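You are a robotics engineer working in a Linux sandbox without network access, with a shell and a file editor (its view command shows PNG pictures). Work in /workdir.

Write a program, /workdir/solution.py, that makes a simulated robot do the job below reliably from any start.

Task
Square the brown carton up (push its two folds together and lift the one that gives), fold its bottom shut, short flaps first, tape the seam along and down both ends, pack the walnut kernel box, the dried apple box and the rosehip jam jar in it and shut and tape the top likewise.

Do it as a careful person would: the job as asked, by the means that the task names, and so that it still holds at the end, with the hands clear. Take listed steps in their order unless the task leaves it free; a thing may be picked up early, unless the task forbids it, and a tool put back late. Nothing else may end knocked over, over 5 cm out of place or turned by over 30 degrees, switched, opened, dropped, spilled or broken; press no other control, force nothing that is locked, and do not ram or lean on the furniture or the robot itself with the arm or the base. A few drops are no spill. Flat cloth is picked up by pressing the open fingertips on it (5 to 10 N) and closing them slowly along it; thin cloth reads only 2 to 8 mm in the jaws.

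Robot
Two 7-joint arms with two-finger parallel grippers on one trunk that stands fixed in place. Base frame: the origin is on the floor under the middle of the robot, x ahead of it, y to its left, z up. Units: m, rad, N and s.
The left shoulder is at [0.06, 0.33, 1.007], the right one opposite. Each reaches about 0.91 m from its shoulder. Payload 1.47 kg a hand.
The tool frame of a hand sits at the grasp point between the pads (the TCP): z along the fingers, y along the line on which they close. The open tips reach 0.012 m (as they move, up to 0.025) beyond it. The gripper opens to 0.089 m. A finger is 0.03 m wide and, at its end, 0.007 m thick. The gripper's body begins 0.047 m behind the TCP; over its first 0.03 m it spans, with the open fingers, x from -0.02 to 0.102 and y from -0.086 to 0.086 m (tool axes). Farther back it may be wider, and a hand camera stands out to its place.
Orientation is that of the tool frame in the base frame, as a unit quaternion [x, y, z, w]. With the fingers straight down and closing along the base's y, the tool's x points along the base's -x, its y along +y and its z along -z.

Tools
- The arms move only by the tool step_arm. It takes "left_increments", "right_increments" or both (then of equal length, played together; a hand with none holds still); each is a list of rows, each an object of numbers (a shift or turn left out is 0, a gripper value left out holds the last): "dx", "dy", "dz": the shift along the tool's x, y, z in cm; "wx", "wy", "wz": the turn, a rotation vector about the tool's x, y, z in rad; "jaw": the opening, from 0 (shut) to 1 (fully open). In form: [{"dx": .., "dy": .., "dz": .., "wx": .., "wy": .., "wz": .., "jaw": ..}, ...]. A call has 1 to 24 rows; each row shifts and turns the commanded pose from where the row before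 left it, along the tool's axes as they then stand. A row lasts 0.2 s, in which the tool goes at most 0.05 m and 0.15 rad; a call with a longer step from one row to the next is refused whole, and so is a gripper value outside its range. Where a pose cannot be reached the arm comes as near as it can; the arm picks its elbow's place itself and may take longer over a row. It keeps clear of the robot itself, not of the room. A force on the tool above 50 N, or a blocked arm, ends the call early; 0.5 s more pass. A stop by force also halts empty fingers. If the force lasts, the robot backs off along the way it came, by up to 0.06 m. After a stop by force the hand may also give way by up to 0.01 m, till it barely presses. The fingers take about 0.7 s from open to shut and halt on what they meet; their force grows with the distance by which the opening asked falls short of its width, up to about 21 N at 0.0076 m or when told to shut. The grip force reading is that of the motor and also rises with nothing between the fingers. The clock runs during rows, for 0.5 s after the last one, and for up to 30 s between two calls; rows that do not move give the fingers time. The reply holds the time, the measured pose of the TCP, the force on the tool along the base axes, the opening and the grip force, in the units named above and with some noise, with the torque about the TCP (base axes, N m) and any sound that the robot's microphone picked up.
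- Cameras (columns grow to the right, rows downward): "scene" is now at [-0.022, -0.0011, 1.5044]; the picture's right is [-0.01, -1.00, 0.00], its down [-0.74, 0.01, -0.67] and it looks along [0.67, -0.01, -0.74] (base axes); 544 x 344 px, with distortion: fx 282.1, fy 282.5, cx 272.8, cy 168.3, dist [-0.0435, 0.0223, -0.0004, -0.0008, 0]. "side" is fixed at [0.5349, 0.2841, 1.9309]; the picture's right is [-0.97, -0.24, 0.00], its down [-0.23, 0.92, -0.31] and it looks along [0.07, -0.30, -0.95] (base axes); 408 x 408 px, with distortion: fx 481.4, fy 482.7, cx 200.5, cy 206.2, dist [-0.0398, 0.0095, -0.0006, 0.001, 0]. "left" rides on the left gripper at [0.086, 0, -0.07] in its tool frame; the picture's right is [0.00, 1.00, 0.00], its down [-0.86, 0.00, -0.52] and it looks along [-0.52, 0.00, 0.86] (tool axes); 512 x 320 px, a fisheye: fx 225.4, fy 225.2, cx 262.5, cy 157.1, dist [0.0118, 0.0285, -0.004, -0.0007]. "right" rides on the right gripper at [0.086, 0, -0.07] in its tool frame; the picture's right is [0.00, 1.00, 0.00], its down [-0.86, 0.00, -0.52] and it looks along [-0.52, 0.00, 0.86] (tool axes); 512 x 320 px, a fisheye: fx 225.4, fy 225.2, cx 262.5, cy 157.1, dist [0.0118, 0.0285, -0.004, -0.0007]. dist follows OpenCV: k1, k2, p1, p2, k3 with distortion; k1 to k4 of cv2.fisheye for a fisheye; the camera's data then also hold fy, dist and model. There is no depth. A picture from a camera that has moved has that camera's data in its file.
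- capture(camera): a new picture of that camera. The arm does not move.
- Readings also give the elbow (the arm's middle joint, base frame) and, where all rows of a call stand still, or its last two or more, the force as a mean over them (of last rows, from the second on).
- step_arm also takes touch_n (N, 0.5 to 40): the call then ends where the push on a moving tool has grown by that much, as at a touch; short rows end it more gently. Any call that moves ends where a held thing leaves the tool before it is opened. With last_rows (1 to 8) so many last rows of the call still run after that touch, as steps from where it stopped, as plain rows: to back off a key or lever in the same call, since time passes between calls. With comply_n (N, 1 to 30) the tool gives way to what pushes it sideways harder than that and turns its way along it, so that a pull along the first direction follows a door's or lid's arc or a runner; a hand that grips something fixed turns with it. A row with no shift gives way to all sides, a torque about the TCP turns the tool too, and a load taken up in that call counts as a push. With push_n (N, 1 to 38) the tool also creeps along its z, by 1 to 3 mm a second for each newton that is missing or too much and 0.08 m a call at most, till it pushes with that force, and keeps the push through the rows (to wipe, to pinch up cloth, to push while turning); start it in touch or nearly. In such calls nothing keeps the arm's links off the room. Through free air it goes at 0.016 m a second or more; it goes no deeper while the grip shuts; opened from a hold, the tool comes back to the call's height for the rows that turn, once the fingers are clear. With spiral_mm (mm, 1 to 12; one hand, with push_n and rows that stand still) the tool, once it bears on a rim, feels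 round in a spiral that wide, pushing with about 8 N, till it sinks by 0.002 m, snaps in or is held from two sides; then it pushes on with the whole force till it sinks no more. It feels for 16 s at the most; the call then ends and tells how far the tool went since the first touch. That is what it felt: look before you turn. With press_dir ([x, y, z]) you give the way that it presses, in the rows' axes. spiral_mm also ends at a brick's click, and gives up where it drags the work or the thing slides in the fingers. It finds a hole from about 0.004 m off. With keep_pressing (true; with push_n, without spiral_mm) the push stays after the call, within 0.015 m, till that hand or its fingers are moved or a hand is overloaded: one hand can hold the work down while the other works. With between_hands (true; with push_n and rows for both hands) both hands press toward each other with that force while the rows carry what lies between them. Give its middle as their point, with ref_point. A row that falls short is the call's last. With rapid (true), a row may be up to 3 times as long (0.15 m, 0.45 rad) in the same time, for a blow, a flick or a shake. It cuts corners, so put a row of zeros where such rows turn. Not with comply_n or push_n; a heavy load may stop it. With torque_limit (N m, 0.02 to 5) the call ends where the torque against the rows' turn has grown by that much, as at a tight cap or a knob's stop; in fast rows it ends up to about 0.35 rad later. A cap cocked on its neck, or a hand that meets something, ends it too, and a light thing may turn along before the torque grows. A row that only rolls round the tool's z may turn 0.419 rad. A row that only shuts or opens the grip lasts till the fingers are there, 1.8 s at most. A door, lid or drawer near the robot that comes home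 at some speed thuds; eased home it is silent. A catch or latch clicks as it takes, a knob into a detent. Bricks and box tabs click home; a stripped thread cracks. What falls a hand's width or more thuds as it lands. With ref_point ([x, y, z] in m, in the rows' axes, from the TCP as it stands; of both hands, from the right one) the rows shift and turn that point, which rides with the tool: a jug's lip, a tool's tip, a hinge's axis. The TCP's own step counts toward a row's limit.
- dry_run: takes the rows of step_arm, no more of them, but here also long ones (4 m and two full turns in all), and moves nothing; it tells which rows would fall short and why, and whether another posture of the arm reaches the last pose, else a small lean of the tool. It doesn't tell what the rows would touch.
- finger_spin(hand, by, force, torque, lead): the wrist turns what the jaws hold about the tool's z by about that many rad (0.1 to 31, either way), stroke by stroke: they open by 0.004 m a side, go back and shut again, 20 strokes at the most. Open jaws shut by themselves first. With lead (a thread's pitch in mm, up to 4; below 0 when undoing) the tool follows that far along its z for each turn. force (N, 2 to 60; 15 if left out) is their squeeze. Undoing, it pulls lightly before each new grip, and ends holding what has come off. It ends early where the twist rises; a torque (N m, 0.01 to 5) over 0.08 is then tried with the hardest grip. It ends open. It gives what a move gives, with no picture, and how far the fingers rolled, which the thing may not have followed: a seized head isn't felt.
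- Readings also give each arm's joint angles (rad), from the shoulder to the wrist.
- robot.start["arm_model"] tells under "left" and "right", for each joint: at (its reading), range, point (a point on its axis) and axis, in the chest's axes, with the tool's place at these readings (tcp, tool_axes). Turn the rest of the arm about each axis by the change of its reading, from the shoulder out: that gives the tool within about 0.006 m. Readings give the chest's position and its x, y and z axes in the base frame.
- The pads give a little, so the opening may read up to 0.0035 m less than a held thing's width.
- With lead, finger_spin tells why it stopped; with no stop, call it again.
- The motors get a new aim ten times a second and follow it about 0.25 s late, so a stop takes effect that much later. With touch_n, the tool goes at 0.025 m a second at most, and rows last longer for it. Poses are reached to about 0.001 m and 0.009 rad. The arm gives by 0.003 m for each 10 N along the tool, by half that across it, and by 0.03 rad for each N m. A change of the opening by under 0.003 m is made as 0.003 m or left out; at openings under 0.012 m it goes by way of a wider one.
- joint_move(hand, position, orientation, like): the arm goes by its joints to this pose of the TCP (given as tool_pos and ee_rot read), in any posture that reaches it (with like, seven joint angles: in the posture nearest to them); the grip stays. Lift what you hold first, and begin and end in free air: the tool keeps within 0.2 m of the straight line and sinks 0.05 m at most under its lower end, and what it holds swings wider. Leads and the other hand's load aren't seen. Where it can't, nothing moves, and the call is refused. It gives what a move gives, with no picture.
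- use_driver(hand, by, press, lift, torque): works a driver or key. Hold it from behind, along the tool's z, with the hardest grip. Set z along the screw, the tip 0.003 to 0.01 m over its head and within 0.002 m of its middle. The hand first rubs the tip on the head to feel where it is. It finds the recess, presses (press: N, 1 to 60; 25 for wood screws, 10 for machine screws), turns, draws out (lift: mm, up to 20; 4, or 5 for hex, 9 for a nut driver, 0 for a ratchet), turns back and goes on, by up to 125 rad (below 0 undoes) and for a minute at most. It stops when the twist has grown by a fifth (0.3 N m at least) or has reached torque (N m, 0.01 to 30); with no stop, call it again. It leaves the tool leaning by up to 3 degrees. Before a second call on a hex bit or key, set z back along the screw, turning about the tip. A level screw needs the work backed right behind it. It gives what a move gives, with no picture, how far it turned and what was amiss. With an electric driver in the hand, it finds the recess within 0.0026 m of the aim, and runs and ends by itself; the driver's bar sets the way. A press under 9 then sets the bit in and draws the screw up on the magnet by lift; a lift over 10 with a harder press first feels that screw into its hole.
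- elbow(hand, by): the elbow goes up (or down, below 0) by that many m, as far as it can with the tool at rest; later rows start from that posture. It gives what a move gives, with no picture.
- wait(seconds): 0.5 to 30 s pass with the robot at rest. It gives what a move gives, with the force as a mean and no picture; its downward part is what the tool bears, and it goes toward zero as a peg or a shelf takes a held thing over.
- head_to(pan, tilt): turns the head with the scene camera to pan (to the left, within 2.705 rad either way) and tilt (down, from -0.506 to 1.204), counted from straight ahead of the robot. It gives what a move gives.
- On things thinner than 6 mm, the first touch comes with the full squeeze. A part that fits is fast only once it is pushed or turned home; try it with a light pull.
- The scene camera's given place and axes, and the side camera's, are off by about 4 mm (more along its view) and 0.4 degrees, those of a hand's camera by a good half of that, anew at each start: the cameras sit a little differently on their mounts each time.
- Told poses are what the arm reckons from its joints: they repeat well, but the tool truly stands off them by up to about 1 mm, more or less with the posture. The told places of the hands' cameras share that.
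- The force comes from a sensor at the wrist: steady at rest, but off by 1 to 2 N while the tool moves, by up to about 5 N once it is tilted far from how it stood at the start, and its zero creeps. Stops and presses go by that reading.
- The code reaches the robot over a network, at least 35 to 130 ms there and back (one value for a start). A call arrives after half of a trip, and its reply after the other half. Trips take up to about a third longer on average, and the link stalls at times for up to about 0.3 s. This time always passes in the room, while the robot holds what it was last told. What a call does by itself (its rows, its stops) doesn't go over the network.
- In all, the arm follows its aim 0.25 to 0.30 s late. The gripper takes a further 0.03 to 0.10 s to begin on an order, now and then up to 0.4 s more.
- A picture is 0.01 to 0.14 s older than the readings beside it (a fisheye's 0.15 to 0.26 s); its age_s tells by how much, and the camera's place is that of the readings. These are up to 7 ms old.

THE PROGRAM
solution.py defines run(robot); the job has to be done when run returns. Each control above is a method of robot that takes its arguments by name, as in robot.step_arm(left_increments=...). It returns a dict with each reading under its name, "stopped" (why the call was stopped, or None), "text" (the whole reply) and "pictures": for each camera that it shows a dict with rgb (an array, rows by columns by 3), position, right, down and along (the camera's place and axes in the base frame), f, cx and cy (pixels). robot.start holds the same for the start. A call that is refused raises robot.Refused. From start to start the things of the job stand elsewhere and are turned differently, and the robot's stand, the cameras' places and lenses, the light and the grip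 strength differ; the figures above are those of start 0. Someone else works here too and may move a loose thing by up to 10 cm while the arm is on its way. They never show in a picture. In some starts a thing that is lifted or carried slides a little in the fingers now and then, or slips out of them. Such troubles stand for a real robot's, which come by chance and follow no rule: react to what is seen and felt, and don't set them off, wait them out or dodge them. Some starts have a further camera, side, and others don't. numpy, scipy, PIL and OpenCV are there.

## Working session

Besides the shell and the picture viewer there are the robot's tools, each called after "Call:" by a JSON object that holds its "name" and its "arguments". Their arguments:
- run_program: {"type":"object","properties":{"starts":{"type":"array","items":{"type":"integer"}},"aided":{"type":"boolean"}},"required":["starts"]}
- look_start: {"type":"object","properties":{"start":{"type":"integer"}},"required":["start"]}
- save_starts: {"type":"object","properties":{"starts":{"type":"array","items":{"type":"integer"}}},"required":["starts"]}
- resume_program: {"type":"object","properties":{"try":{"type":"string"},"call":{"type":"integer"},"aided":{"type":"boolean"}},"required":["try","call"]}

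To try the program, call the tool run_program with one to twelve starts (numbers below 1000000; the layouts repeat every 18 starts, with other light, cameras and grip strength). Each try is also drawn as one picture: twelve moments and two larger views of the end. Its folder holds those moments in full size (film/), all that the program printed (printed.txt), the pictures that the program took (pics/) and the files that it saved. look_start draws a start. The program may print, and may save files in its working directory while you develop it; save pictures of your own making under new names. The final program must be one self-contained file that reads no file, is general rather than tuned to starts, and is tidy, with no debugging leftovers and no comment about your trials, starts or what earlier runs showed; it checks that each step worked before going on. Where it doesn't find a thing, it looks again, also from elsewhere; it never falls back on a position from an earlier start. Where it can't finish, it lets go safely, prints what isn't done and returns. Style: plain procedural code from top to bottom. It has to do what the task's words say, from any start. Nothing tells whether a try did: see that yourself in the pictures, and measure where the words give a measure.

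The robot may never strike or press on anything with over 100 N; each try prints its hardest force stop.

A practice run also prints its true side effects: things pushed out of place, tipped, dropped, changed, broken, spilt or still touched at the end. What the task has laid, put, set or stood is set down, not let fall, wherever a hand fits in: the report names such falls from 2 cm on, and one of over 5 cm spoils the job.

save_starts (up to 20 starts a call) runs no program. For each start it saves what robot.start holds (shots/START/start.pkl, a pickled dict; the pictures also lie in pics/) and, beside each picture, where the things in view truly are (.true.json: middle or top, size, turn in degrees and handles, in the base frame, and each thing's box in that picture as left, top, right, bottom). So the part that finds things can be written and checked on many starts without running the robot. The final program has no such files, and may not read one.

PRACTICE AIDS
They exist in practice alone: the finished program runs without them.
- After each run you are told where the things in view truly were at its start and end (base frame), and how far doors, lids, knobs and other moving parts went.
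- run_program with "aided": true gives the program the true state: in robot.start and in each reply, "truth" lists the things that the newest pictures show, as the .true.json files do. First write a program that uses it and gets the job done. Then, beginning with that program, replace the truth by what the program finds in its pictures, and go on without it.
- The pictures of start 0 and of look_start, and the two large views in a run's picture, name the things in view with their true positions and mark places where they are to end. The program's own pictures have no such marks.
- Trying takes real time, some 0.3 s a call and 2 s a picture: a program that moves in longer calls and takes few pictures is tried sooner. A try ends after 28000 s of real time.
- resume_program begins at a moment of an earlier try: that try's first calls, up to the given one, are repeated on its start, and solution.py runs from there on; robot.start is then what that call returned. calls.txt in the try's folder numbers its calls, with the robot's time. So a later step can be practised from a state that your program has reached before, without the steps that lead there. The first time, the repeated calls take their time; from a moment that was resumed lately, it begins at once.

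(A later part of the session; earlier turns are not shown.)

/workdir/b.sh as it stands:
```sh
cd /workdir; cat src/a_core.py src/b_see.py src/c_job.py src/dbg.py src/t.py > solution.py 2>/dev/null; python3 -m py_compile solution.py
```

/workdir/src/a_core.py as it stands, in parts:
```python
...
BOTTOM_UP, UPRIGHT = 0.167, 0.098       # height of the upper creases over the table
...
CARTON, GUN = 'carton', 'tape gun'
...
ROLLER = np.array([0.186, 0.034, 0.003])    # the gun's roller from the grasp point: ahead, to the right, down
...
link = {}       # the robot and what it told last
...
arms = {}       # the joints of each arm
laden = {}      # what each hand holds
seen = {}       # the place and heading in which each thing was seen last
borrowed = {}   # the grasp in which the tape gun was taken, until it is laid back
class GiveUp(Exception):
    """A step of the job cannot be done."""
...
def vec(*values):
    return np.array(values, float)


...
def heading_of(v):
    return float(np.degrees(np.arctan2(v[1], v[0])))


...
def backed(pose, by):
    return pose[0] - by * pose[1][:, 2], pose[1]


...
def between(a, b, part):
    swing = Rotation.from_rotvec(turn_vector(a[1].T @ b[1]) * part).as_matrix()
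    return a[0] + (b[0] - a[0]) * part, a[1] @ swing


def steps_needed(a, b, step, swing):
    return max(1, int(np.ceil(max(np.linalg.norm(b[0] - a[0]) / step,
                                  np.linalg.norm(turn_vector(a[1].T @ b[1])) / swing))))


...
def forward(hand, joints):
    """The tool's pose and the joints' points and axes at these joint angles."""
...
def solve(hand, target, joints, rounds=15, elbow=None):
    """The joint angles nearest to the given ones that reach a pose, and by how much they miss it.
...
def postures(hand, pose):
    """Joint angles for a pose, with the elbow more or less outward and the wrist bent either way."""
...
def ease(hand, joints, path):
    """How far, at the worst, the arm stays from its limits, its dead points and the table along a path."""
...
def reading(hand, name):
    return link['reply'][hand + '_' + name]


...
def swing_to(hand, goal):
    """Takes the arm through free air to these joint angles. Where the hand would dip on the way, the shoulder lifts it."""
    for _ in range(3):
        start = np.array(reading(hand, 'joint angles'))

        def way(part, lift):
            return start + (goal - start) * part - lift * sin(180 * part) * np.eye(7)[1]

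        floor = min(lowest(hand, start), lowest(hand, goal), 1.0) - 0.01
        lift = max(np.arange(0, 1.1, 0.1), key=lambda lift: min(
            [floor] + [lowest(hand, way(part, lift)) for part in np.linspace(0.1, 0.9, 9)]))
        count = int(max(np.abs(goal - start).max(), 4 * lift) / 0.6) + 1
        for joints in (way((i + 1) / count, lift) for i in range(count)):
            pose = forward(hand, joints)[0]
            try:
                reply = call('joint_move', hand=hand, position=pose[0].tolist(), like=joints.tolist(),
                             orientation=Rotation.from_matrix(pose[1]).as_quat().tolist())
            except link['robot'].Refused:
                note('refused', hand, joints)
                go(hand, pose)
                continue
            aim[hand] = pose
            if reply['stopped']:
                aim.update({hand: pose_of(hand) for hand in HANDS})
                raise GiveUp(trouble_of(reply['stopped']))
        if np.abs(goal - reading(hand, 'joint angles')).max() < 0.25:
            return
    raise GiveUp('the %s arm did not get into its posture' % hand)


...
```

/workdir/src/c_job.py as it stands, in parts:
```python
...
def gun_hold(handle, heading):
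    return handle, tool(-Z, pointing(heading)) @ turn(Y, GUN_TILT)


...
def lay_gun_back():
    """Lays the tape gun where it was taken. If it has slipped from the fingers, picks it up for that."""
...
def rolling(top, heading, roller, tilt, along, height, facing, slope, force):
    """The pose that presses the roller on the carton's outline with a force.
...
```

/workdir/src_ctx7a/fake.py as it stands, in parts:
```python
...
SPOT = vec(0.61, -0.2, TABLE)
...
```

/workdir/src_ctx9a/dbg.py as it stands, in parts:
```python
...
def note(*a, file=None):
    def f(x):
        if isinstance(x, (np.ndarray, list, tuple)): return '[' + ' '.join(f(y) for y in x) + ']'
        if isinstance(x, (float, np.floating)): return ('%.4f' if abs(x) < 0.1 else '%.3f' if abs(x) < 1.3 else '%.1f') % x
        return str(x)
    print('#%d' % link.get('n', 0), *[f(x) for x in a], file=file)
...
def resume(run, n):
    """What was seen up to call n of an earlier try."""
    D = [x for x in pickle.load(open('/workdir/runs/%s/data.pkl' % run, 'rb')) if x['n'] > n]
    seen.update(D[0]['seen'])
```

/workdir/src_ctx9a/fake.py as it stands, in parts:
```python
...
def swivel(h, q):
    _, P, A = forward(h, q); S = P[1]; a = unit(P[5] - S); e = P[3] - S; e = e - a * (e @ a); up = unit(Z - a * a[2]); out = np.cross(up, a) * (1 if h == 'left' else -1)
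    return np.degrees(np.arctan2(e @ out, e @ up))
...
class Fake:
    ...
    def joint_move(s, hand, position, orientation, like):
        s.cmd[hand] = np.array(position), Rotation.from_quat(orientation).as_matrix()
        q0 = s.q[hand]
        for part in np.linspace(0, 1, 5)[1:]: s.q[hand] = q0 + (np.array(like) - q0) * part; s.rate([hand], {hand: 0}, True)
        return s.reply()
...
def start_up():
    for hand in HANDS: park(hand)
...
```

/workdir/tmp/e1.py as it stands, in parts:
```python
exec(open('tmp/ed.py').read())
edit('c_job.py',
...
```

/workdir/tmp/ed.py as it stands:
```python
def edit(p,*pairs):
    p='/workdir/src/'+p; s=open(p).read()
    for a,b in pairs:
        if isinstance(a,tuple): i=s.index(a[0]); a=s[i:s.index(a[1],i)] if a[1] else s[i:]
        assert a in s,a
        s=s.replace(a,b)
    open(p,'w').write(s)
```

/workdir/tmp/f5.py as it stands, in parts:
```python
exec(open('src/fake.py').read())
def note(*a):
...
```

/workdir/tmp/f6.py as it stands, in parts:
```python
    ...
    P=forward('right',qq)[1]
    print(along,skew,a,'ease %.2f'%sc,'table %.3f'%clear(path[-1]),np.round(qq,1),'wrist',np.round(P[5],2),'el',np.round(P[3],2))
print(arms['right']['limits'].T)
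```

View /workdir/tmp/a.png

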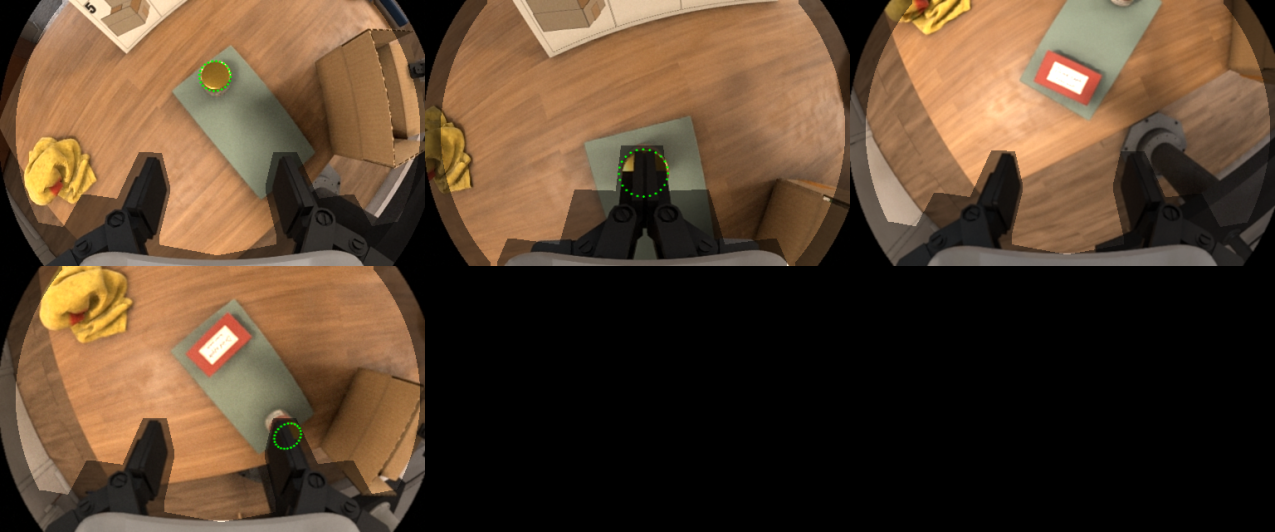

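```bash
cd /workdir && cat > tmp/f9.py <<'EOF'
exec(open('src/fake.py').read())
R=Fake(8); start_up()
def track(q,path):
    out=[]
    for last,target in zip(path[:1]+path,path):
        n=steps_needed(last,target,0.02,0.1)
        for i in range(n): q,m=solve('right',between(last,target,(i+1)/n),q)
        P=forward('right',q)[1]
        out.append('%s s%d e%s %s'%(np.round(q,1).tolist(),swivel('right',q),np.round(P[3],2).tolist(),'MISS' if m>1e-3 else ''))
    return out
end,face,tail=0.102,0.002,-0.062
for H in (UPRIGHT,):
  top=SPOT+H*Z; h=54
  places=[(-end-0.08,tail+0.02,0,104,0),(-end-.02,tail,0,114,0),(-end,face,90,80,0),(0,face,90,90,0),(end,face,90,55,0),(end,tail,180,41,0),(end+.09,tail,180,70,0),(end+.06,.03,180,75,0),(end,.13,180,75,0)]
  path=[rolling(top,h,ROLLER,12,*p) for p in places]
  for q in postures('right',path[0]):
    if q[5]<0: continue
    print('ease %.2f'%ease('right',q,path[:7])); print('\n'.join('   '+l.replace(', ',' ') for l in track(q,path)[::2]+track(q,path)[5:6]))
print(arms['right']['limits'].T)
EOF
python3 tmp/f9.py; for s in 47 49 52 53; do grep -h 'tape_seam' runs/072_start$s/trace.txt | grep -v '^#' | cut -d'|' -f3 | grep -o 'q\[.*' | awk -F', ' '{printf "%s ", $6} END{print ""}' | cut -c1-330; done
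```

```text
ease 0.03
   [-0.4 1.0 0.2 1.1 1.3 1.2 1.4] s9 e[0.31 -0.43 1.13] 
   [-0.5 0.3 0.3 2.0 1.6 1.0 0.8] s5 e[0.18 -0.37 1.28] 
   [-0.2 -0.6 0.6 2.8 2.4 0.9 0.2] s-19 e[-0.05 -0.27 1.28] 
   [-0.1 -0.5 0.7 2.9 2.6 0.9 0.2] s-17 e[-0.03 -0.28 1.29] 
   [-0.2 -0.6 0.3 2.5 1.8 0.8 1.0] s-13 e[-0.05 -0.29 1.28] 
   [-0.3 -0.3 0.9 2.9 2.9 1.1 -0.5] s-14 e[0.02 -0.27 1.3] 
ease -0.30
   [-0.6 1.0 0.5 1.1 1.1 1.0 1.5] s24 e[0.3 -0.46 1.12] 
   [-0.9 0.3 0.8 1.9 1.6 0.9 0.8] s14 e[0.18 -0.41 1.27] 
   [-0.6 -0.8 0.9 2.8 2.4 1.0 0.4] s-36 e[-0.07 -0.2 1.24] 
   [-0.4 -0.6 1.0 2.9 2.6 1.0 0.4] s-31 e[-0.06 -0.23 1.26] 
   [-0.5 -0.7 0.6 2.5 1.9 1.0 1.0] s-25 e[-0.05 -0.24 1.27] 
   [-0.6 -0.6 1.4 2.9 2.9 1.1 -0.2] s-36 e[-0.04 -0.19 1.25] 
ease 0.30
   [-0.7 1.1 0.8 1.1 0.8 0.9 1.5] s41 e[0.29 -0.49 1.1] 
   [-1.2 0.7 1.3 2.0 1.2 0.5 0.8] s39 e[0.17 -0.5 1.23] 
   [-2.0 0.6 2.4 2.7 2.6 0.4 -0.5] s23 e[0.04 -0.46 1.28] 
   [-1.9 0.5 2.4 2.8 2.7 0.6 -0.4] s18 e[0.06 -0.43 1.29] 
   [-1.5 0.9 2.3 2.2 2.2 -0.2 0.0] s56 e[0.11 -0.54 1.21] 
   [-2.0 0.2 2.5 2.9 2.8 0.9 -0.9] s8 e[0.08 -0.37 1.3] 
ease 0.22
   [-0.8 1.3 1.1 1.1 0.4 0.8 1.7] s60 e[0.29 -0.51 1.07] 
   [-1.3 1.1 1.6 2.1 0.5 0.2 1.3] s64 e[0.18 -0.57 1.15] 
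   [-1.2 1.3 1.8 2.9 0.4 -0.8 1.1] s71 e[0.21 -0.57 1.11] 
   [-1.0 1.5 1.6 3.0 0.2 -1.1 1.2] s85 e[0.26 -0.55 1.03] 
   [-1.7 0.9 2.3 2.5 1.1 -0.1 1.2] s48 e[0.08 -0.54 1.22] 
   [-0.8 1.5 1.3 2.9 -0.2 -1.3 0.8] s85 e[0.29 -0.51 1.03] 
[[-3.054 -2.025 -3.054 -0.052 -3.054 -1.658 -3.054]
 [ 3.054  2.059  3.054  3.159  3.054  3.107  3.054]]
0.9 0.8 0.8 0.7 0.7 0.7 0.7 0.7 0.6 0.3 0.3 0.3 0.2 0.2 0.2 0.2 0.2 0.2 0.2 0.2 -0.0 -0.5 -1.1 -1.1 -1.1 -1.3 -1.3 -1.3 -1.5 -1.5 -1.4 -1.2 -1.1 -1.0 -1.0 0.0 0.7 0.7 0.7 0.6 0.6 0.6 0.6 0.6 0.4 0.2 0.1 0.1 0.1 0.1 0.1 0.1 0.1 0.1 0.1 0.1 0.1 -0.3 -0.8 -1.4 -1.4 -1.3 -1.3 -1.4 -1.5 -1.5 -1.4 -1.2 -1.1 -1.2 -1.2 -0.2 
0.8 0.8 0.8 0.7 0.7 0.7 0.7 0.5 0.3 0.3 0.2 0.2 0.2 0.2 0.2 0.2 0.2 0.2 0.2 0.2 -0.1 -0.6 -1.0 -1.1 -1.0 -1.0 -1.2 -1.4 -1.4 -1.4 -1.3 -1.1 -1.0 -1.0 -1.0 0.0 0.9 0.9 0.9 0.8 0.8 0.8 0.8 0.8 0.7 0.5 0.5 0.5 0.5 0.5 0.5 0.5 0.5 0.5 0.5 0.5 0.3 0.4 0.7 0.7 0.7 0.7 0.8 0.9 0.9 0.8 0.7 0.6 0.6 0.6 -0.2 
1.0 0.9 0.9 0.9 0.9 0.9 0.9 0.9 0.9 0.8 0.7 0.7 0.7 0.7 0.7 0.7 0.7 0.7 0.7 0.7 0.7 0.7 0.5 0.3 0.4 0.4 0.4 0.4 0.5 0.6 0.6 0.5 0.4 0.3 0.3 0.3 -0.4 0.7 0.7 0.7 0.6 0.6 0.6 0.6 0.4 0.2 0.1 0.1 0.1 0.1 0.1 0.1 0.1 0.1 0.1 0.1 0.1 0.1 -0.3 -0.8 -1.3 -1.3 -1.3 -1.3 -1.3 -1.4 -1.3 -1.1 -1.0 -1.2 -1.2 -0.2 
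0.8 0.8 0.8 0.7 0.8 0.8 0.8 0.6 0.3 0.3 0.3 0.3 0.3 0.3 0.3 0.3 0.3 0.3 0.3 -0.0 -0.5 -1.0 -1.0 -1.0 -1.1 -1.4 -1.4 -1.3 -1.0 -0.8 -0.9 -0.9 0.1 0.7 0.7 0.7 0.6 0.6 0.7 0.7 0.4 0.2 0.2 0.2 0.1 0.1 0.1 0.1 0.1 0.1 0.1 -0.2 -0.8 -1.3 -1.3 -1.3 -1.3 -1.3 -1.4 -1.4 -1.3 -1.1 -1.0 -1.2 -1.2 -0.2 
```

```bash
cd /workdir && grep -h "refused" runs/0[4-7]*/printed.txt | cut -c1-120 | head -20; python3 - <<'EOF'
import glob,re
n=0;L=[]
for d in sorted(glob.glob('runs/07[02]*')):
    calls={int(l.split()[0]):l.split()[3] for l in open(d+'/calls.txt') if len(l.split())>3 and l.split()[0].isdigit()}
    prev=None
    for l in open(d+'/trace.txt'):
        if l[0]=='#': continue
        k=int(l.split()[0]); q=[eval(x) for x in re.findall(r'q(\[[^]]*\])',l)]
        if calls.get(k)=='joint_move' and prev:
            for h in (0,1):
                if q[h]!=prev[h] and abs(q[h][5])<0.15: L.append(q[h][5])
        prev=q
print(len(L),L[:40])
EOF
grep -n -i "refus" runs/072_start51/calls.txt | head; sed -n 179,184p runs/072_start51/calls.txt
```

```text
#179 refused right [-1.4 0.951 2.1 2.0 1.6 -0.0759 -0.0048]
#180 refused right [-1.4 0.876 1.9 1.9 1.024 0.260 -0.0966]
#181 refused right [-1.4 0.801 1.7 1.8 0.495 0.596 -0.188]
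#182 refused right [-1.4 0.726 1.6 1.7 -0.0341 0.932 -0.280]
#179 refused right [-1.4 0.861 2.1 1.9 1.8 -0.149 -0.0790]
25 [-0.1, -0.0, 0.1, -0.0, -0.0, -0.1, -0.1, -0.1, -0.1, 0.0, -0.0, -0.0, 0.1, -0.1, -0.0, -0.1, -0.0, -0.1, -0.0, 0.1, 0.1, -0.1, -0.1, -0.0, 0.1]
179 318.2 s step_arm
180 320.9 s step_arm
181 323.3 s step_arm
182 325.1 s step_arm
183 326.8 s step_arm
184 327.8 s step_arm
```

```bash
cd /workdir && python3 - <<'EOF'
exec(open('tmp/ed.py').read())
edit('a_core.py',("            except link['robot'].Refused:\n                note('refused', hand, joints)","            except link['robot'].Refused as refusal:\n                note('refused', hand, joints, refusal)"))
EOF
cat > src/t.py <<'EOF'
@guarded
def run(robot):
    resume('072_start51', 179)
    laden['right'] = GUN
    borrowed[GUN] = gun_hold(*seen[GUN]), seen[GUN]
    _go = globals()['go']
    def stop(*a, **k): raise GiveUp('stop')
    globals()['go'] = stop
    lay_gun_back()
EOF
sh b.sh
```

```text
(no output)
```

Call:
{"name": "resume_program", "arguments": {"try": "072_start51", "call": 179}}

```text
start 51: the program ran to its end; ended at 318 s after 1 calls; force stops 0; side effects: parcel gun is still touched; picture: runs/073_start51/film.png
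truly, at the start (base frame, m): brown carton middle [0.625, -0.196, 0.742], turned -79.0 degrees; walnut kernel box middle [0.769, 0.103, 0.769], turned -26.0 degrees; brown carton inside top [0.584, -0.204, 0.813], turned -79.0 degrees; dried apple box middle [0.728, 0.017, 0.767], turned -20.0 degrees; rosehip jam jar middle [0.808, 0.186, 0.781], turned -15.0 degrees; brown carton back bottom flap middle [0.57, -0.35, 0.751], turned to 0.0 degrees (shut 90.0, open 0.0); brown carton front bottom flap middle [0.543, -0.212, 0.742], turned to 0.0 degrees (shut 90.0, open 0.0); brown carton back wall middle [0.652, -0.334, 0.751], turned to 178.0 degrees (shut 90.0, open 0.0); brown carton left bottom flap middle [0.541, -0.182, 0.748], turned to 0.0 degrees (shut 90.0, open 0.0); brown carton left wall middle [0.619, -0.167, 0.748], turned to 2.0 degrees (shut 90.0, open 0.0); brown carton back top flap middle [0.734, -0.317, 0.751], turned to 0.0 degrees (shut 90.0, open 0.0); brown carton front top flap middle [0.707, -0.18, 0.742], turned to 0.0 degrees (shut 90.0, open 0.0); brown carton left top flap middle [0.698, -0.151, 0.748], turned to 0.0 degrees (shut 90.0, open 0.0); blue tape gun middle [0.696, -0.521, 0.769], turned 20.0 degrees
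truly, at the end (base frame, m): brown carton middle [0.566, -0.257, 0.859], turned -37.0 degrees; walnut kernel box middle [0.769, 0.103, 0.769], turned -26.0 degrees; brown carton inside top [0.609, -0.199, 0.901], turned -37.0 degrees; dried apple box middle [0.728, 0.017, 0.767], turned -20.0 degrees; rosehip jam jar middle [0.808, 0.186, 0.781], turned -15.0 degrees; blue tape gun middle [0.533, -0.139, 1.185], turned -54.0 degrees; brown carton back bottom flap middle [0.635, -0.174, 0.907], turned to 90.3 degrees (shut 90.0, open 0.0); brown carton left bottom flap middle [0.557, -0.163, 0.903], turned to 89.9 degrees (shut 90.0, open 0.0); brown carton back wall middle [0.656, -0.145, 0.859], turned to 92.3 degrees (shut 90.0, open 0.0); brown carton left wall middle [0.529, -0.14, 0.859], turned to 87.7 degrees (shut 90.0, open 0.0); brown carton front bottom flap middle [0.587, -0.228, 0.907], turned to 90.2 degrees (shut 90.0, open 0.0); brown carton back top flap middle [0.655, -0.146, 0.775], turned to 1.9 degrees (shut 90.0, open 0.0); brown carton left top flap middle [0.529, -0.14, 0.779], turned to 0.0 degrees (shut 90.0, open 0.0); produce board middle [0.767, 0.1, 0.744], turned -25.0 degrees; brown carton front top flap middle [0.566, -0.257, 0.775], turned to 0.2 degrees (shut 90.0, open 0.0)
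truly, parts that move: brown carton back bottom flap turns from 90 (shut) to 0 (open) degrees: 0 at the start, -1.6 to 90.4 on the way, 90.3 at the end; brown carton front bottom flap turns from 90 (shut) to 0 (open) degrees: 0 at the start, -1.5 to 90.3 on the way, 90.2 at the end; brown carton back wall turns from 90 (shut) to 0 (open) degrees: 178 at the start, 45 to 178 on the way, 92.3 at the end; brown carton left bottom flap turns from 90 (shut) to 0 (open) degrees: 0 at the start, -0.5 to 119.7 on the way, 89.9 at the end; brown carton left wall turns from 90 (shut) to 0 (open) degrees: 2 at the start, 2 to 135 on the way, 87.7 at the end; brown carton back top flap turns from 90 (shut) to 0 (open) degrees: 0 at the start, -0.4 to 3.3 on the way, 1.9 at the end; brown carton front top flap turns from 90 (shut) to 0 (open) degrees: 0 at the start, -1.2 to 1.8 on the way, 0.2 at the end; brown carton left top flap turns from 90 (shut) to 0 (open) degrees: 0 at the start, 0 to 0 on the way, 0 at the end
#0 refused right [-1.4 0.951 2.1 2.0 1.6 -0.0760 -0.0048] it found no way there; nothing moved
#0 GIVEUP stop
```

```bash
cd /workdir && cat > tmp/f9.py <<'EOF'
exec(open('src/fake.py').read())
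R=Fake(8); start_up()
def track(q,path):
    Q=[]
    for last,target in zip(path[:1]+path,path):
        n=steps_needed(last,target,0.02,0.1)
        for i in range(n):
            q,m=solve('right',between(last,target,(i+1)/n),q); Q.append(np.r_[q,swivel('right',q),m])
    return np.array(Q)
end,face,tail=0.102,0.002,-0.062
def post(pose,elbow):
    reach = backed(pose, 0.29)[0] - arms['right']['points'][1]; inward=np.radians(heading_of(reach))
    return solve('right', pose, vec(inward - 0.6, 0.6, 0.8, 1.7, -0.5, 1, 0), 60, elbow)[0]
places=[(-end-0.08,tail+0.02,0,104,0),(-end-.02,tail,0,114,0),(-end,face,90,80,0),(0,face,90,90,0),(end,face,90,55,0),(end,tail,180,41,0),(end+.09,tail,180,70,0),(end+.06,.035,90,70,0),(0,.035,90,80,0),(-end-.1,.035,90,95,0)]
for H in (BOTTOM_UP,UPRIGHT):
 for elbow in (30,35,40,45):
  rows=[]
  for dx,dy,h,tilt in [(0,0,54,12),(.015,0,52,16),(-.015,0,54,8),(0,.015,56,16),(0,-.015,50,6),(0,0,54,17),(0,0,54,4)]:
    top=SPOT+H*Z+vec(dx,dy,0)
    q=post(rolling(top,h,ROLLER,12,*places[0]),elbow)
    Q=track(q,[rolling(top,h,ROLLER,tilt,*p) for p in places])
    rows.append([Q[:,1].min(),Q[:,2].max(),Q[:,3].max(),Q[:,4].max(),Q[:,5].min(),Q[:,7].min(),Q[:,7].max(),Q[-1,7],Q[:,8].max()])
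  rows=np.array(rows); print(H,elbow,' '.join('%s %.2f..%.2f'%(n,rows[:,i].min(),rows[:,i].max()) for i,n in enumerate(('q2min','q3max','q4max','q5max','q6min','smin','smax','send','miss'))))
EOF
python3 tmp/f9.py
```

```text
0.167 30 q2min -1.13..-1.00 q3max 1.23..1.31 q4max 2.81..2.98 q5max 2.74..2.89 q6min 0.77..0.87 smin -62.08..-53.36 smax 27.77..34.08 send 21.51..29.73 miss 0.00..0.00
0.167 35 q2min -1.22..0.26 q3max 1.28..2.89 q4max 2.82..2.92 q5max 2.58..2.81 q6min -0.07..0.76 smin -68.27..12.52 smax 32.59..57.11 send 27.46..47.07 miss 0.00..0.00
0.167 40 q2min 0.12..0.47 q3max 2.85..3.18 q4max 2.73..2.88 q5max 2.58..2.97 q6min -1.34..-1.26 smin -38.15..-20.51 smax 151.98..164.51 send -21.10..162.00 miss 0.06..0.09
0.167 45 q2min 0.38..0.51 q3max 2.84..3.13 q4max 2.73..2.87 q5max 2.60..2.97 q6min -1.34..-1.25 smin -38.95..-21.24 smax 151.99..164.43 send -21.10..161.99 miss 0.06..0.09
0.098 30 q2min -0.92..-0.81 q3max 1.42..1.54 q4max 2.83..2.98 q5max 2.89..3.04 q6min 0.71..0.83 smin -49.41..-41.10 smax 27.45..34.62 send 21.24..30.37 miss 0.00..0.00
0.098 35 q2min -0.99..0.24 q3max 1.49..2.53 q4max 2.83..2.92 q5max 2.58..3.04 q6min 0.28..0.70 smin -56.71..7.78 smax 32.15..46.61 send 26.60..45.08 miss 0.00..0.00
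0.098 40 q2min 0.18..0.26 q3max 2.27..2.79 q4max 2.79..2.92 q5max 2.57..2.98 q6min -1.30..0.03 smin -36.35..10.61 smax 67.61..157.75 send -24.81..157.75 miss 0.00..0.08
0.098 45 q2min 0.19..0.33 q3max 2.72..2.92 q4max 2.79..2.91 q5max 2.56..2.98 q6min -1.30..-1.24 smin -38.02..-20.28 smax 152.81..165.84 send -24.81..165.84 miss 0.05..0.08
```

```bash
cd /workdir && cat > src/t.py <<'EOF'
@guarded
def run(robot):
    start = np.array(reading('right', 'joint angles')); note(start)
    def jm(q, like=True):
        pose = forward('right', q)[0]
        try:
            r = robot.joint_move(hand='right', position=pose[0].tolist(), orientation=Rotation.from_matrix(pose[1]).as_quat().tolist(), **({'like': q.tolist()} if like else {}))
            return np.round(r['right_joint angles'], 2)
        except robot.Refused as e: return 'REFUSED'
    a = vec(-1.4, .951, 2.1, 2.0, 1.6, -0.076, -0.005); b = vec(-1.4, .876, 1.9, 1.9, 1.024, .26, -0.097); c = vec(-1.4, .801, 1.7, 1.8, .495, .596, -0.188)
    for name, q, like in (('same', start, 1), ('a/4', start + (a - start) / 4, 1), ('a/2', start + (a - start) / 2, 1), ('a', a, 1), ('b', b, 1), ('c', c, 1), ('q6', start + vec(0, 0, 0, 0, 0, .35, 0), 1), ('q5', start + vec(0, 0, 0, 0, -.5, 0, 0), 1), ('a free', a, 0)):
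        out = jm(q, like)
        print(name, out, '' if isinstance(out, str) else jm(start))
EOF
sh b.sh
```

```text
(no output)
```

Call:
{"name": "resume_program", "arguments": {"try": "072_start51", "call": 179}}

```text
start 51: the program ran to its end; ended at 331 s after 15 calls; force stops 0; side effects: parcel gun is still touched; picture: runs/074_start51/film.png
truly, at the start (base frame, m): brown carton middle [0.625, -0.196, 0.742], turned -79.0 degrees; walnut kernel box middle [0.769, 0.103, 0.769], turned -26.0 degrees; brown carton inside top [0.584, -0.204, 0.813], turned -79.0 degrees; dried apple box middle [0.728, 0.017, 0.767], turned -20.0 degrees; rosehip jam jar middle [0.808, 0.186, 0.781], turned -15.0 degrees; brown carton back bottom flap middle [0.57, -0.35, 0.751], turned to 0.0 degrees (shut 90.0, open 0.0); brown carton front bottom flap middle [0.543, -0.212, 0.742], turned to 0.0 degrees (shut 90.0, open 0.0); brown carton back wall middle [0.652, -0.334, 0.751], turned to 178.0 degrees (shut 90.0, open 0.0); brown carton left bottom flap middle [0.541, -0.182, 0.748], turned to 0.0 degrees (shut 90.0, open 0.0); brown carton left wall middle [0.619, -0.167, 0.748], turned to 2.0 degrees (shut 90.0, open 0.0); brown carton back top flap middle [0.734, -0.317, 0.751], turned to 0.0 degrees (shut 90.0, open 0.0); brown carton front top flap middle [0.707, -0.18, 0.742], turned to 0.0 degrees (shut 90.0, open 0.0); brown carton left top flap middle [0.698, -0.151, 0.748], turned to 0.0 degrees (shut 90.0, open 0.0); blue tape gun middle [0.696, -0.521, 0.769], turned 20.0 degrees
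truly, at the end (base frame, m): brown carton middle [0.566, -0.257, 0.859], turned -37.0 degrees; walnut kernel box middle [0.769, 0.103, 0.769], turned -26.0 degrees; brown carton inside top [0.609, -0.199, 0.901], turned -37.0 degrees; dried apple box middle [0.728, 0.017, 0.767], turned -20.0 degrees; rosehip jam jar middle [0.808, 0.186, 0.781], turned -15.0 degrees; blue tape gun middle [0.534, -0.14, 1.179], turned -51.0 degrees; brown carton back bottom flap middle [0.635, -0.174, 0.907], turned to 90.3 degrees (shut 90.0, open 0.0); brown carton left bottom flap middle [0.557, -0.163, 0.903], turned to 89.9 degrees (shut 90.0, open 0.0); brown carton back wall middle [0.656, -0.145, 0.859], turned to 92.3 degrees (shut 90.0, open 0.0); brown carton left wall middle [0.529, -0.14, 0.859], turned to 87.7 degrees (shut 90.0, open 0.0); brown carton front bottom flap middle [0.587, -0.228, 0.907], turned to 90.2 degrees (shut 90.0, open 0.0); brown carton right bottom flap middle [0.665, -0.24, 0.903], turned to 89.9 degrees (shut 90.0, open 0.0); brown carton back top flap middle [0.655, -0.146, 0.775], turned to 1.9 degrees (shut 90.0, open 0.0); brown carton left top flap middle [0.529, -0.14, 0.779], turned to 0.0 degrees (shut 90.0, open 0.0); produce board middle [0.767, 0.1, 0.744], turned -25.0 degrees; brown carton front top flap middle [0.566, -0.257, 0.775], turned to 0.2 degrees (shut 90.0, open 0.0)
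truly, parts that move: brown carton back bottom flap turns from 90 (shut) to 0 (open) degrees: 0 at the start, 0 to 90.3 on the way, 90.3 at the end; brown carton front bottom flap turns from 90 (shut) to 0 (open) degrees: 0 at the start, 0 to 90.2 on the way, 90.2 at the end; brown carton back wall turns from 90 (shut) to 0 (open) degrees: 178 at the start, 92.3 to 178 on the way, 92.3 at the end; brown carton left bottom flap turns from 90 (shut) to 0 (open) degrees: 0 at the start, 0 to 89.9 on the way, 89.9 at the end; brown carton left wall turns from 90 (shut) to 0 (open) degrees: 2 at the start, 2 to 87.7 on the way, 87.7 at the end; brown carton back top flap turns from 90 (shut) to 0 (open) degrees: 0 at the start, 0 to 1.9 on the way, 1.9 at the end; brown carton front top flap turns from 90 (shut) to 0 (open) degrees: 0 at the start, 0 to 0.2 on the way, 0.2 at the end; brown carton left top flap turns from 90 (shut) to 0 (open) degrees: 0 at the start, 0 to 0 on the way, 0 at the end
#0 [-1.4 1.028 2.3 2.1 2.1 -0.415 0.0870]
same [-1.37  1.03  2.32  2.1   2.08 -0.41  0.09] [-1.36  1.04  2.33  2.11  2.04 -0.43  0.13]
a/4 [-1.36  1.02  2.27  2.07  1.94 -0.35  0.08] [-1.36  1.04  2.33  2.11  2.02 -0.43  0.14]
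a/2 [-1.36  1.01  2.21  2.05  1.82 -0.27  0.05] [-1.36  1.04  2.33  2.12  2.01 -0.43  0.15]
a REFUSED 
b REFUSED 
c REFUSED 
q6 [-1.38  1.02  2.33  2.11  2.03 -0.05  0.15] [-1.36  1.04  2.32  2.1   2.04 -0.42  0.12]
q5 [-1.47  0.93  2.31  2.08  1.73 -0.3   0.02] [-1.36  1.04  2.33  2.1   2.04 -0.43  0.11]
a free [-1.27  1.07  2.11  1.85  2.02 -0.23 -0.55] [-1.37  1.03  2.33  2.1   2.06 -0.42  0.11]
#0 DONE
```

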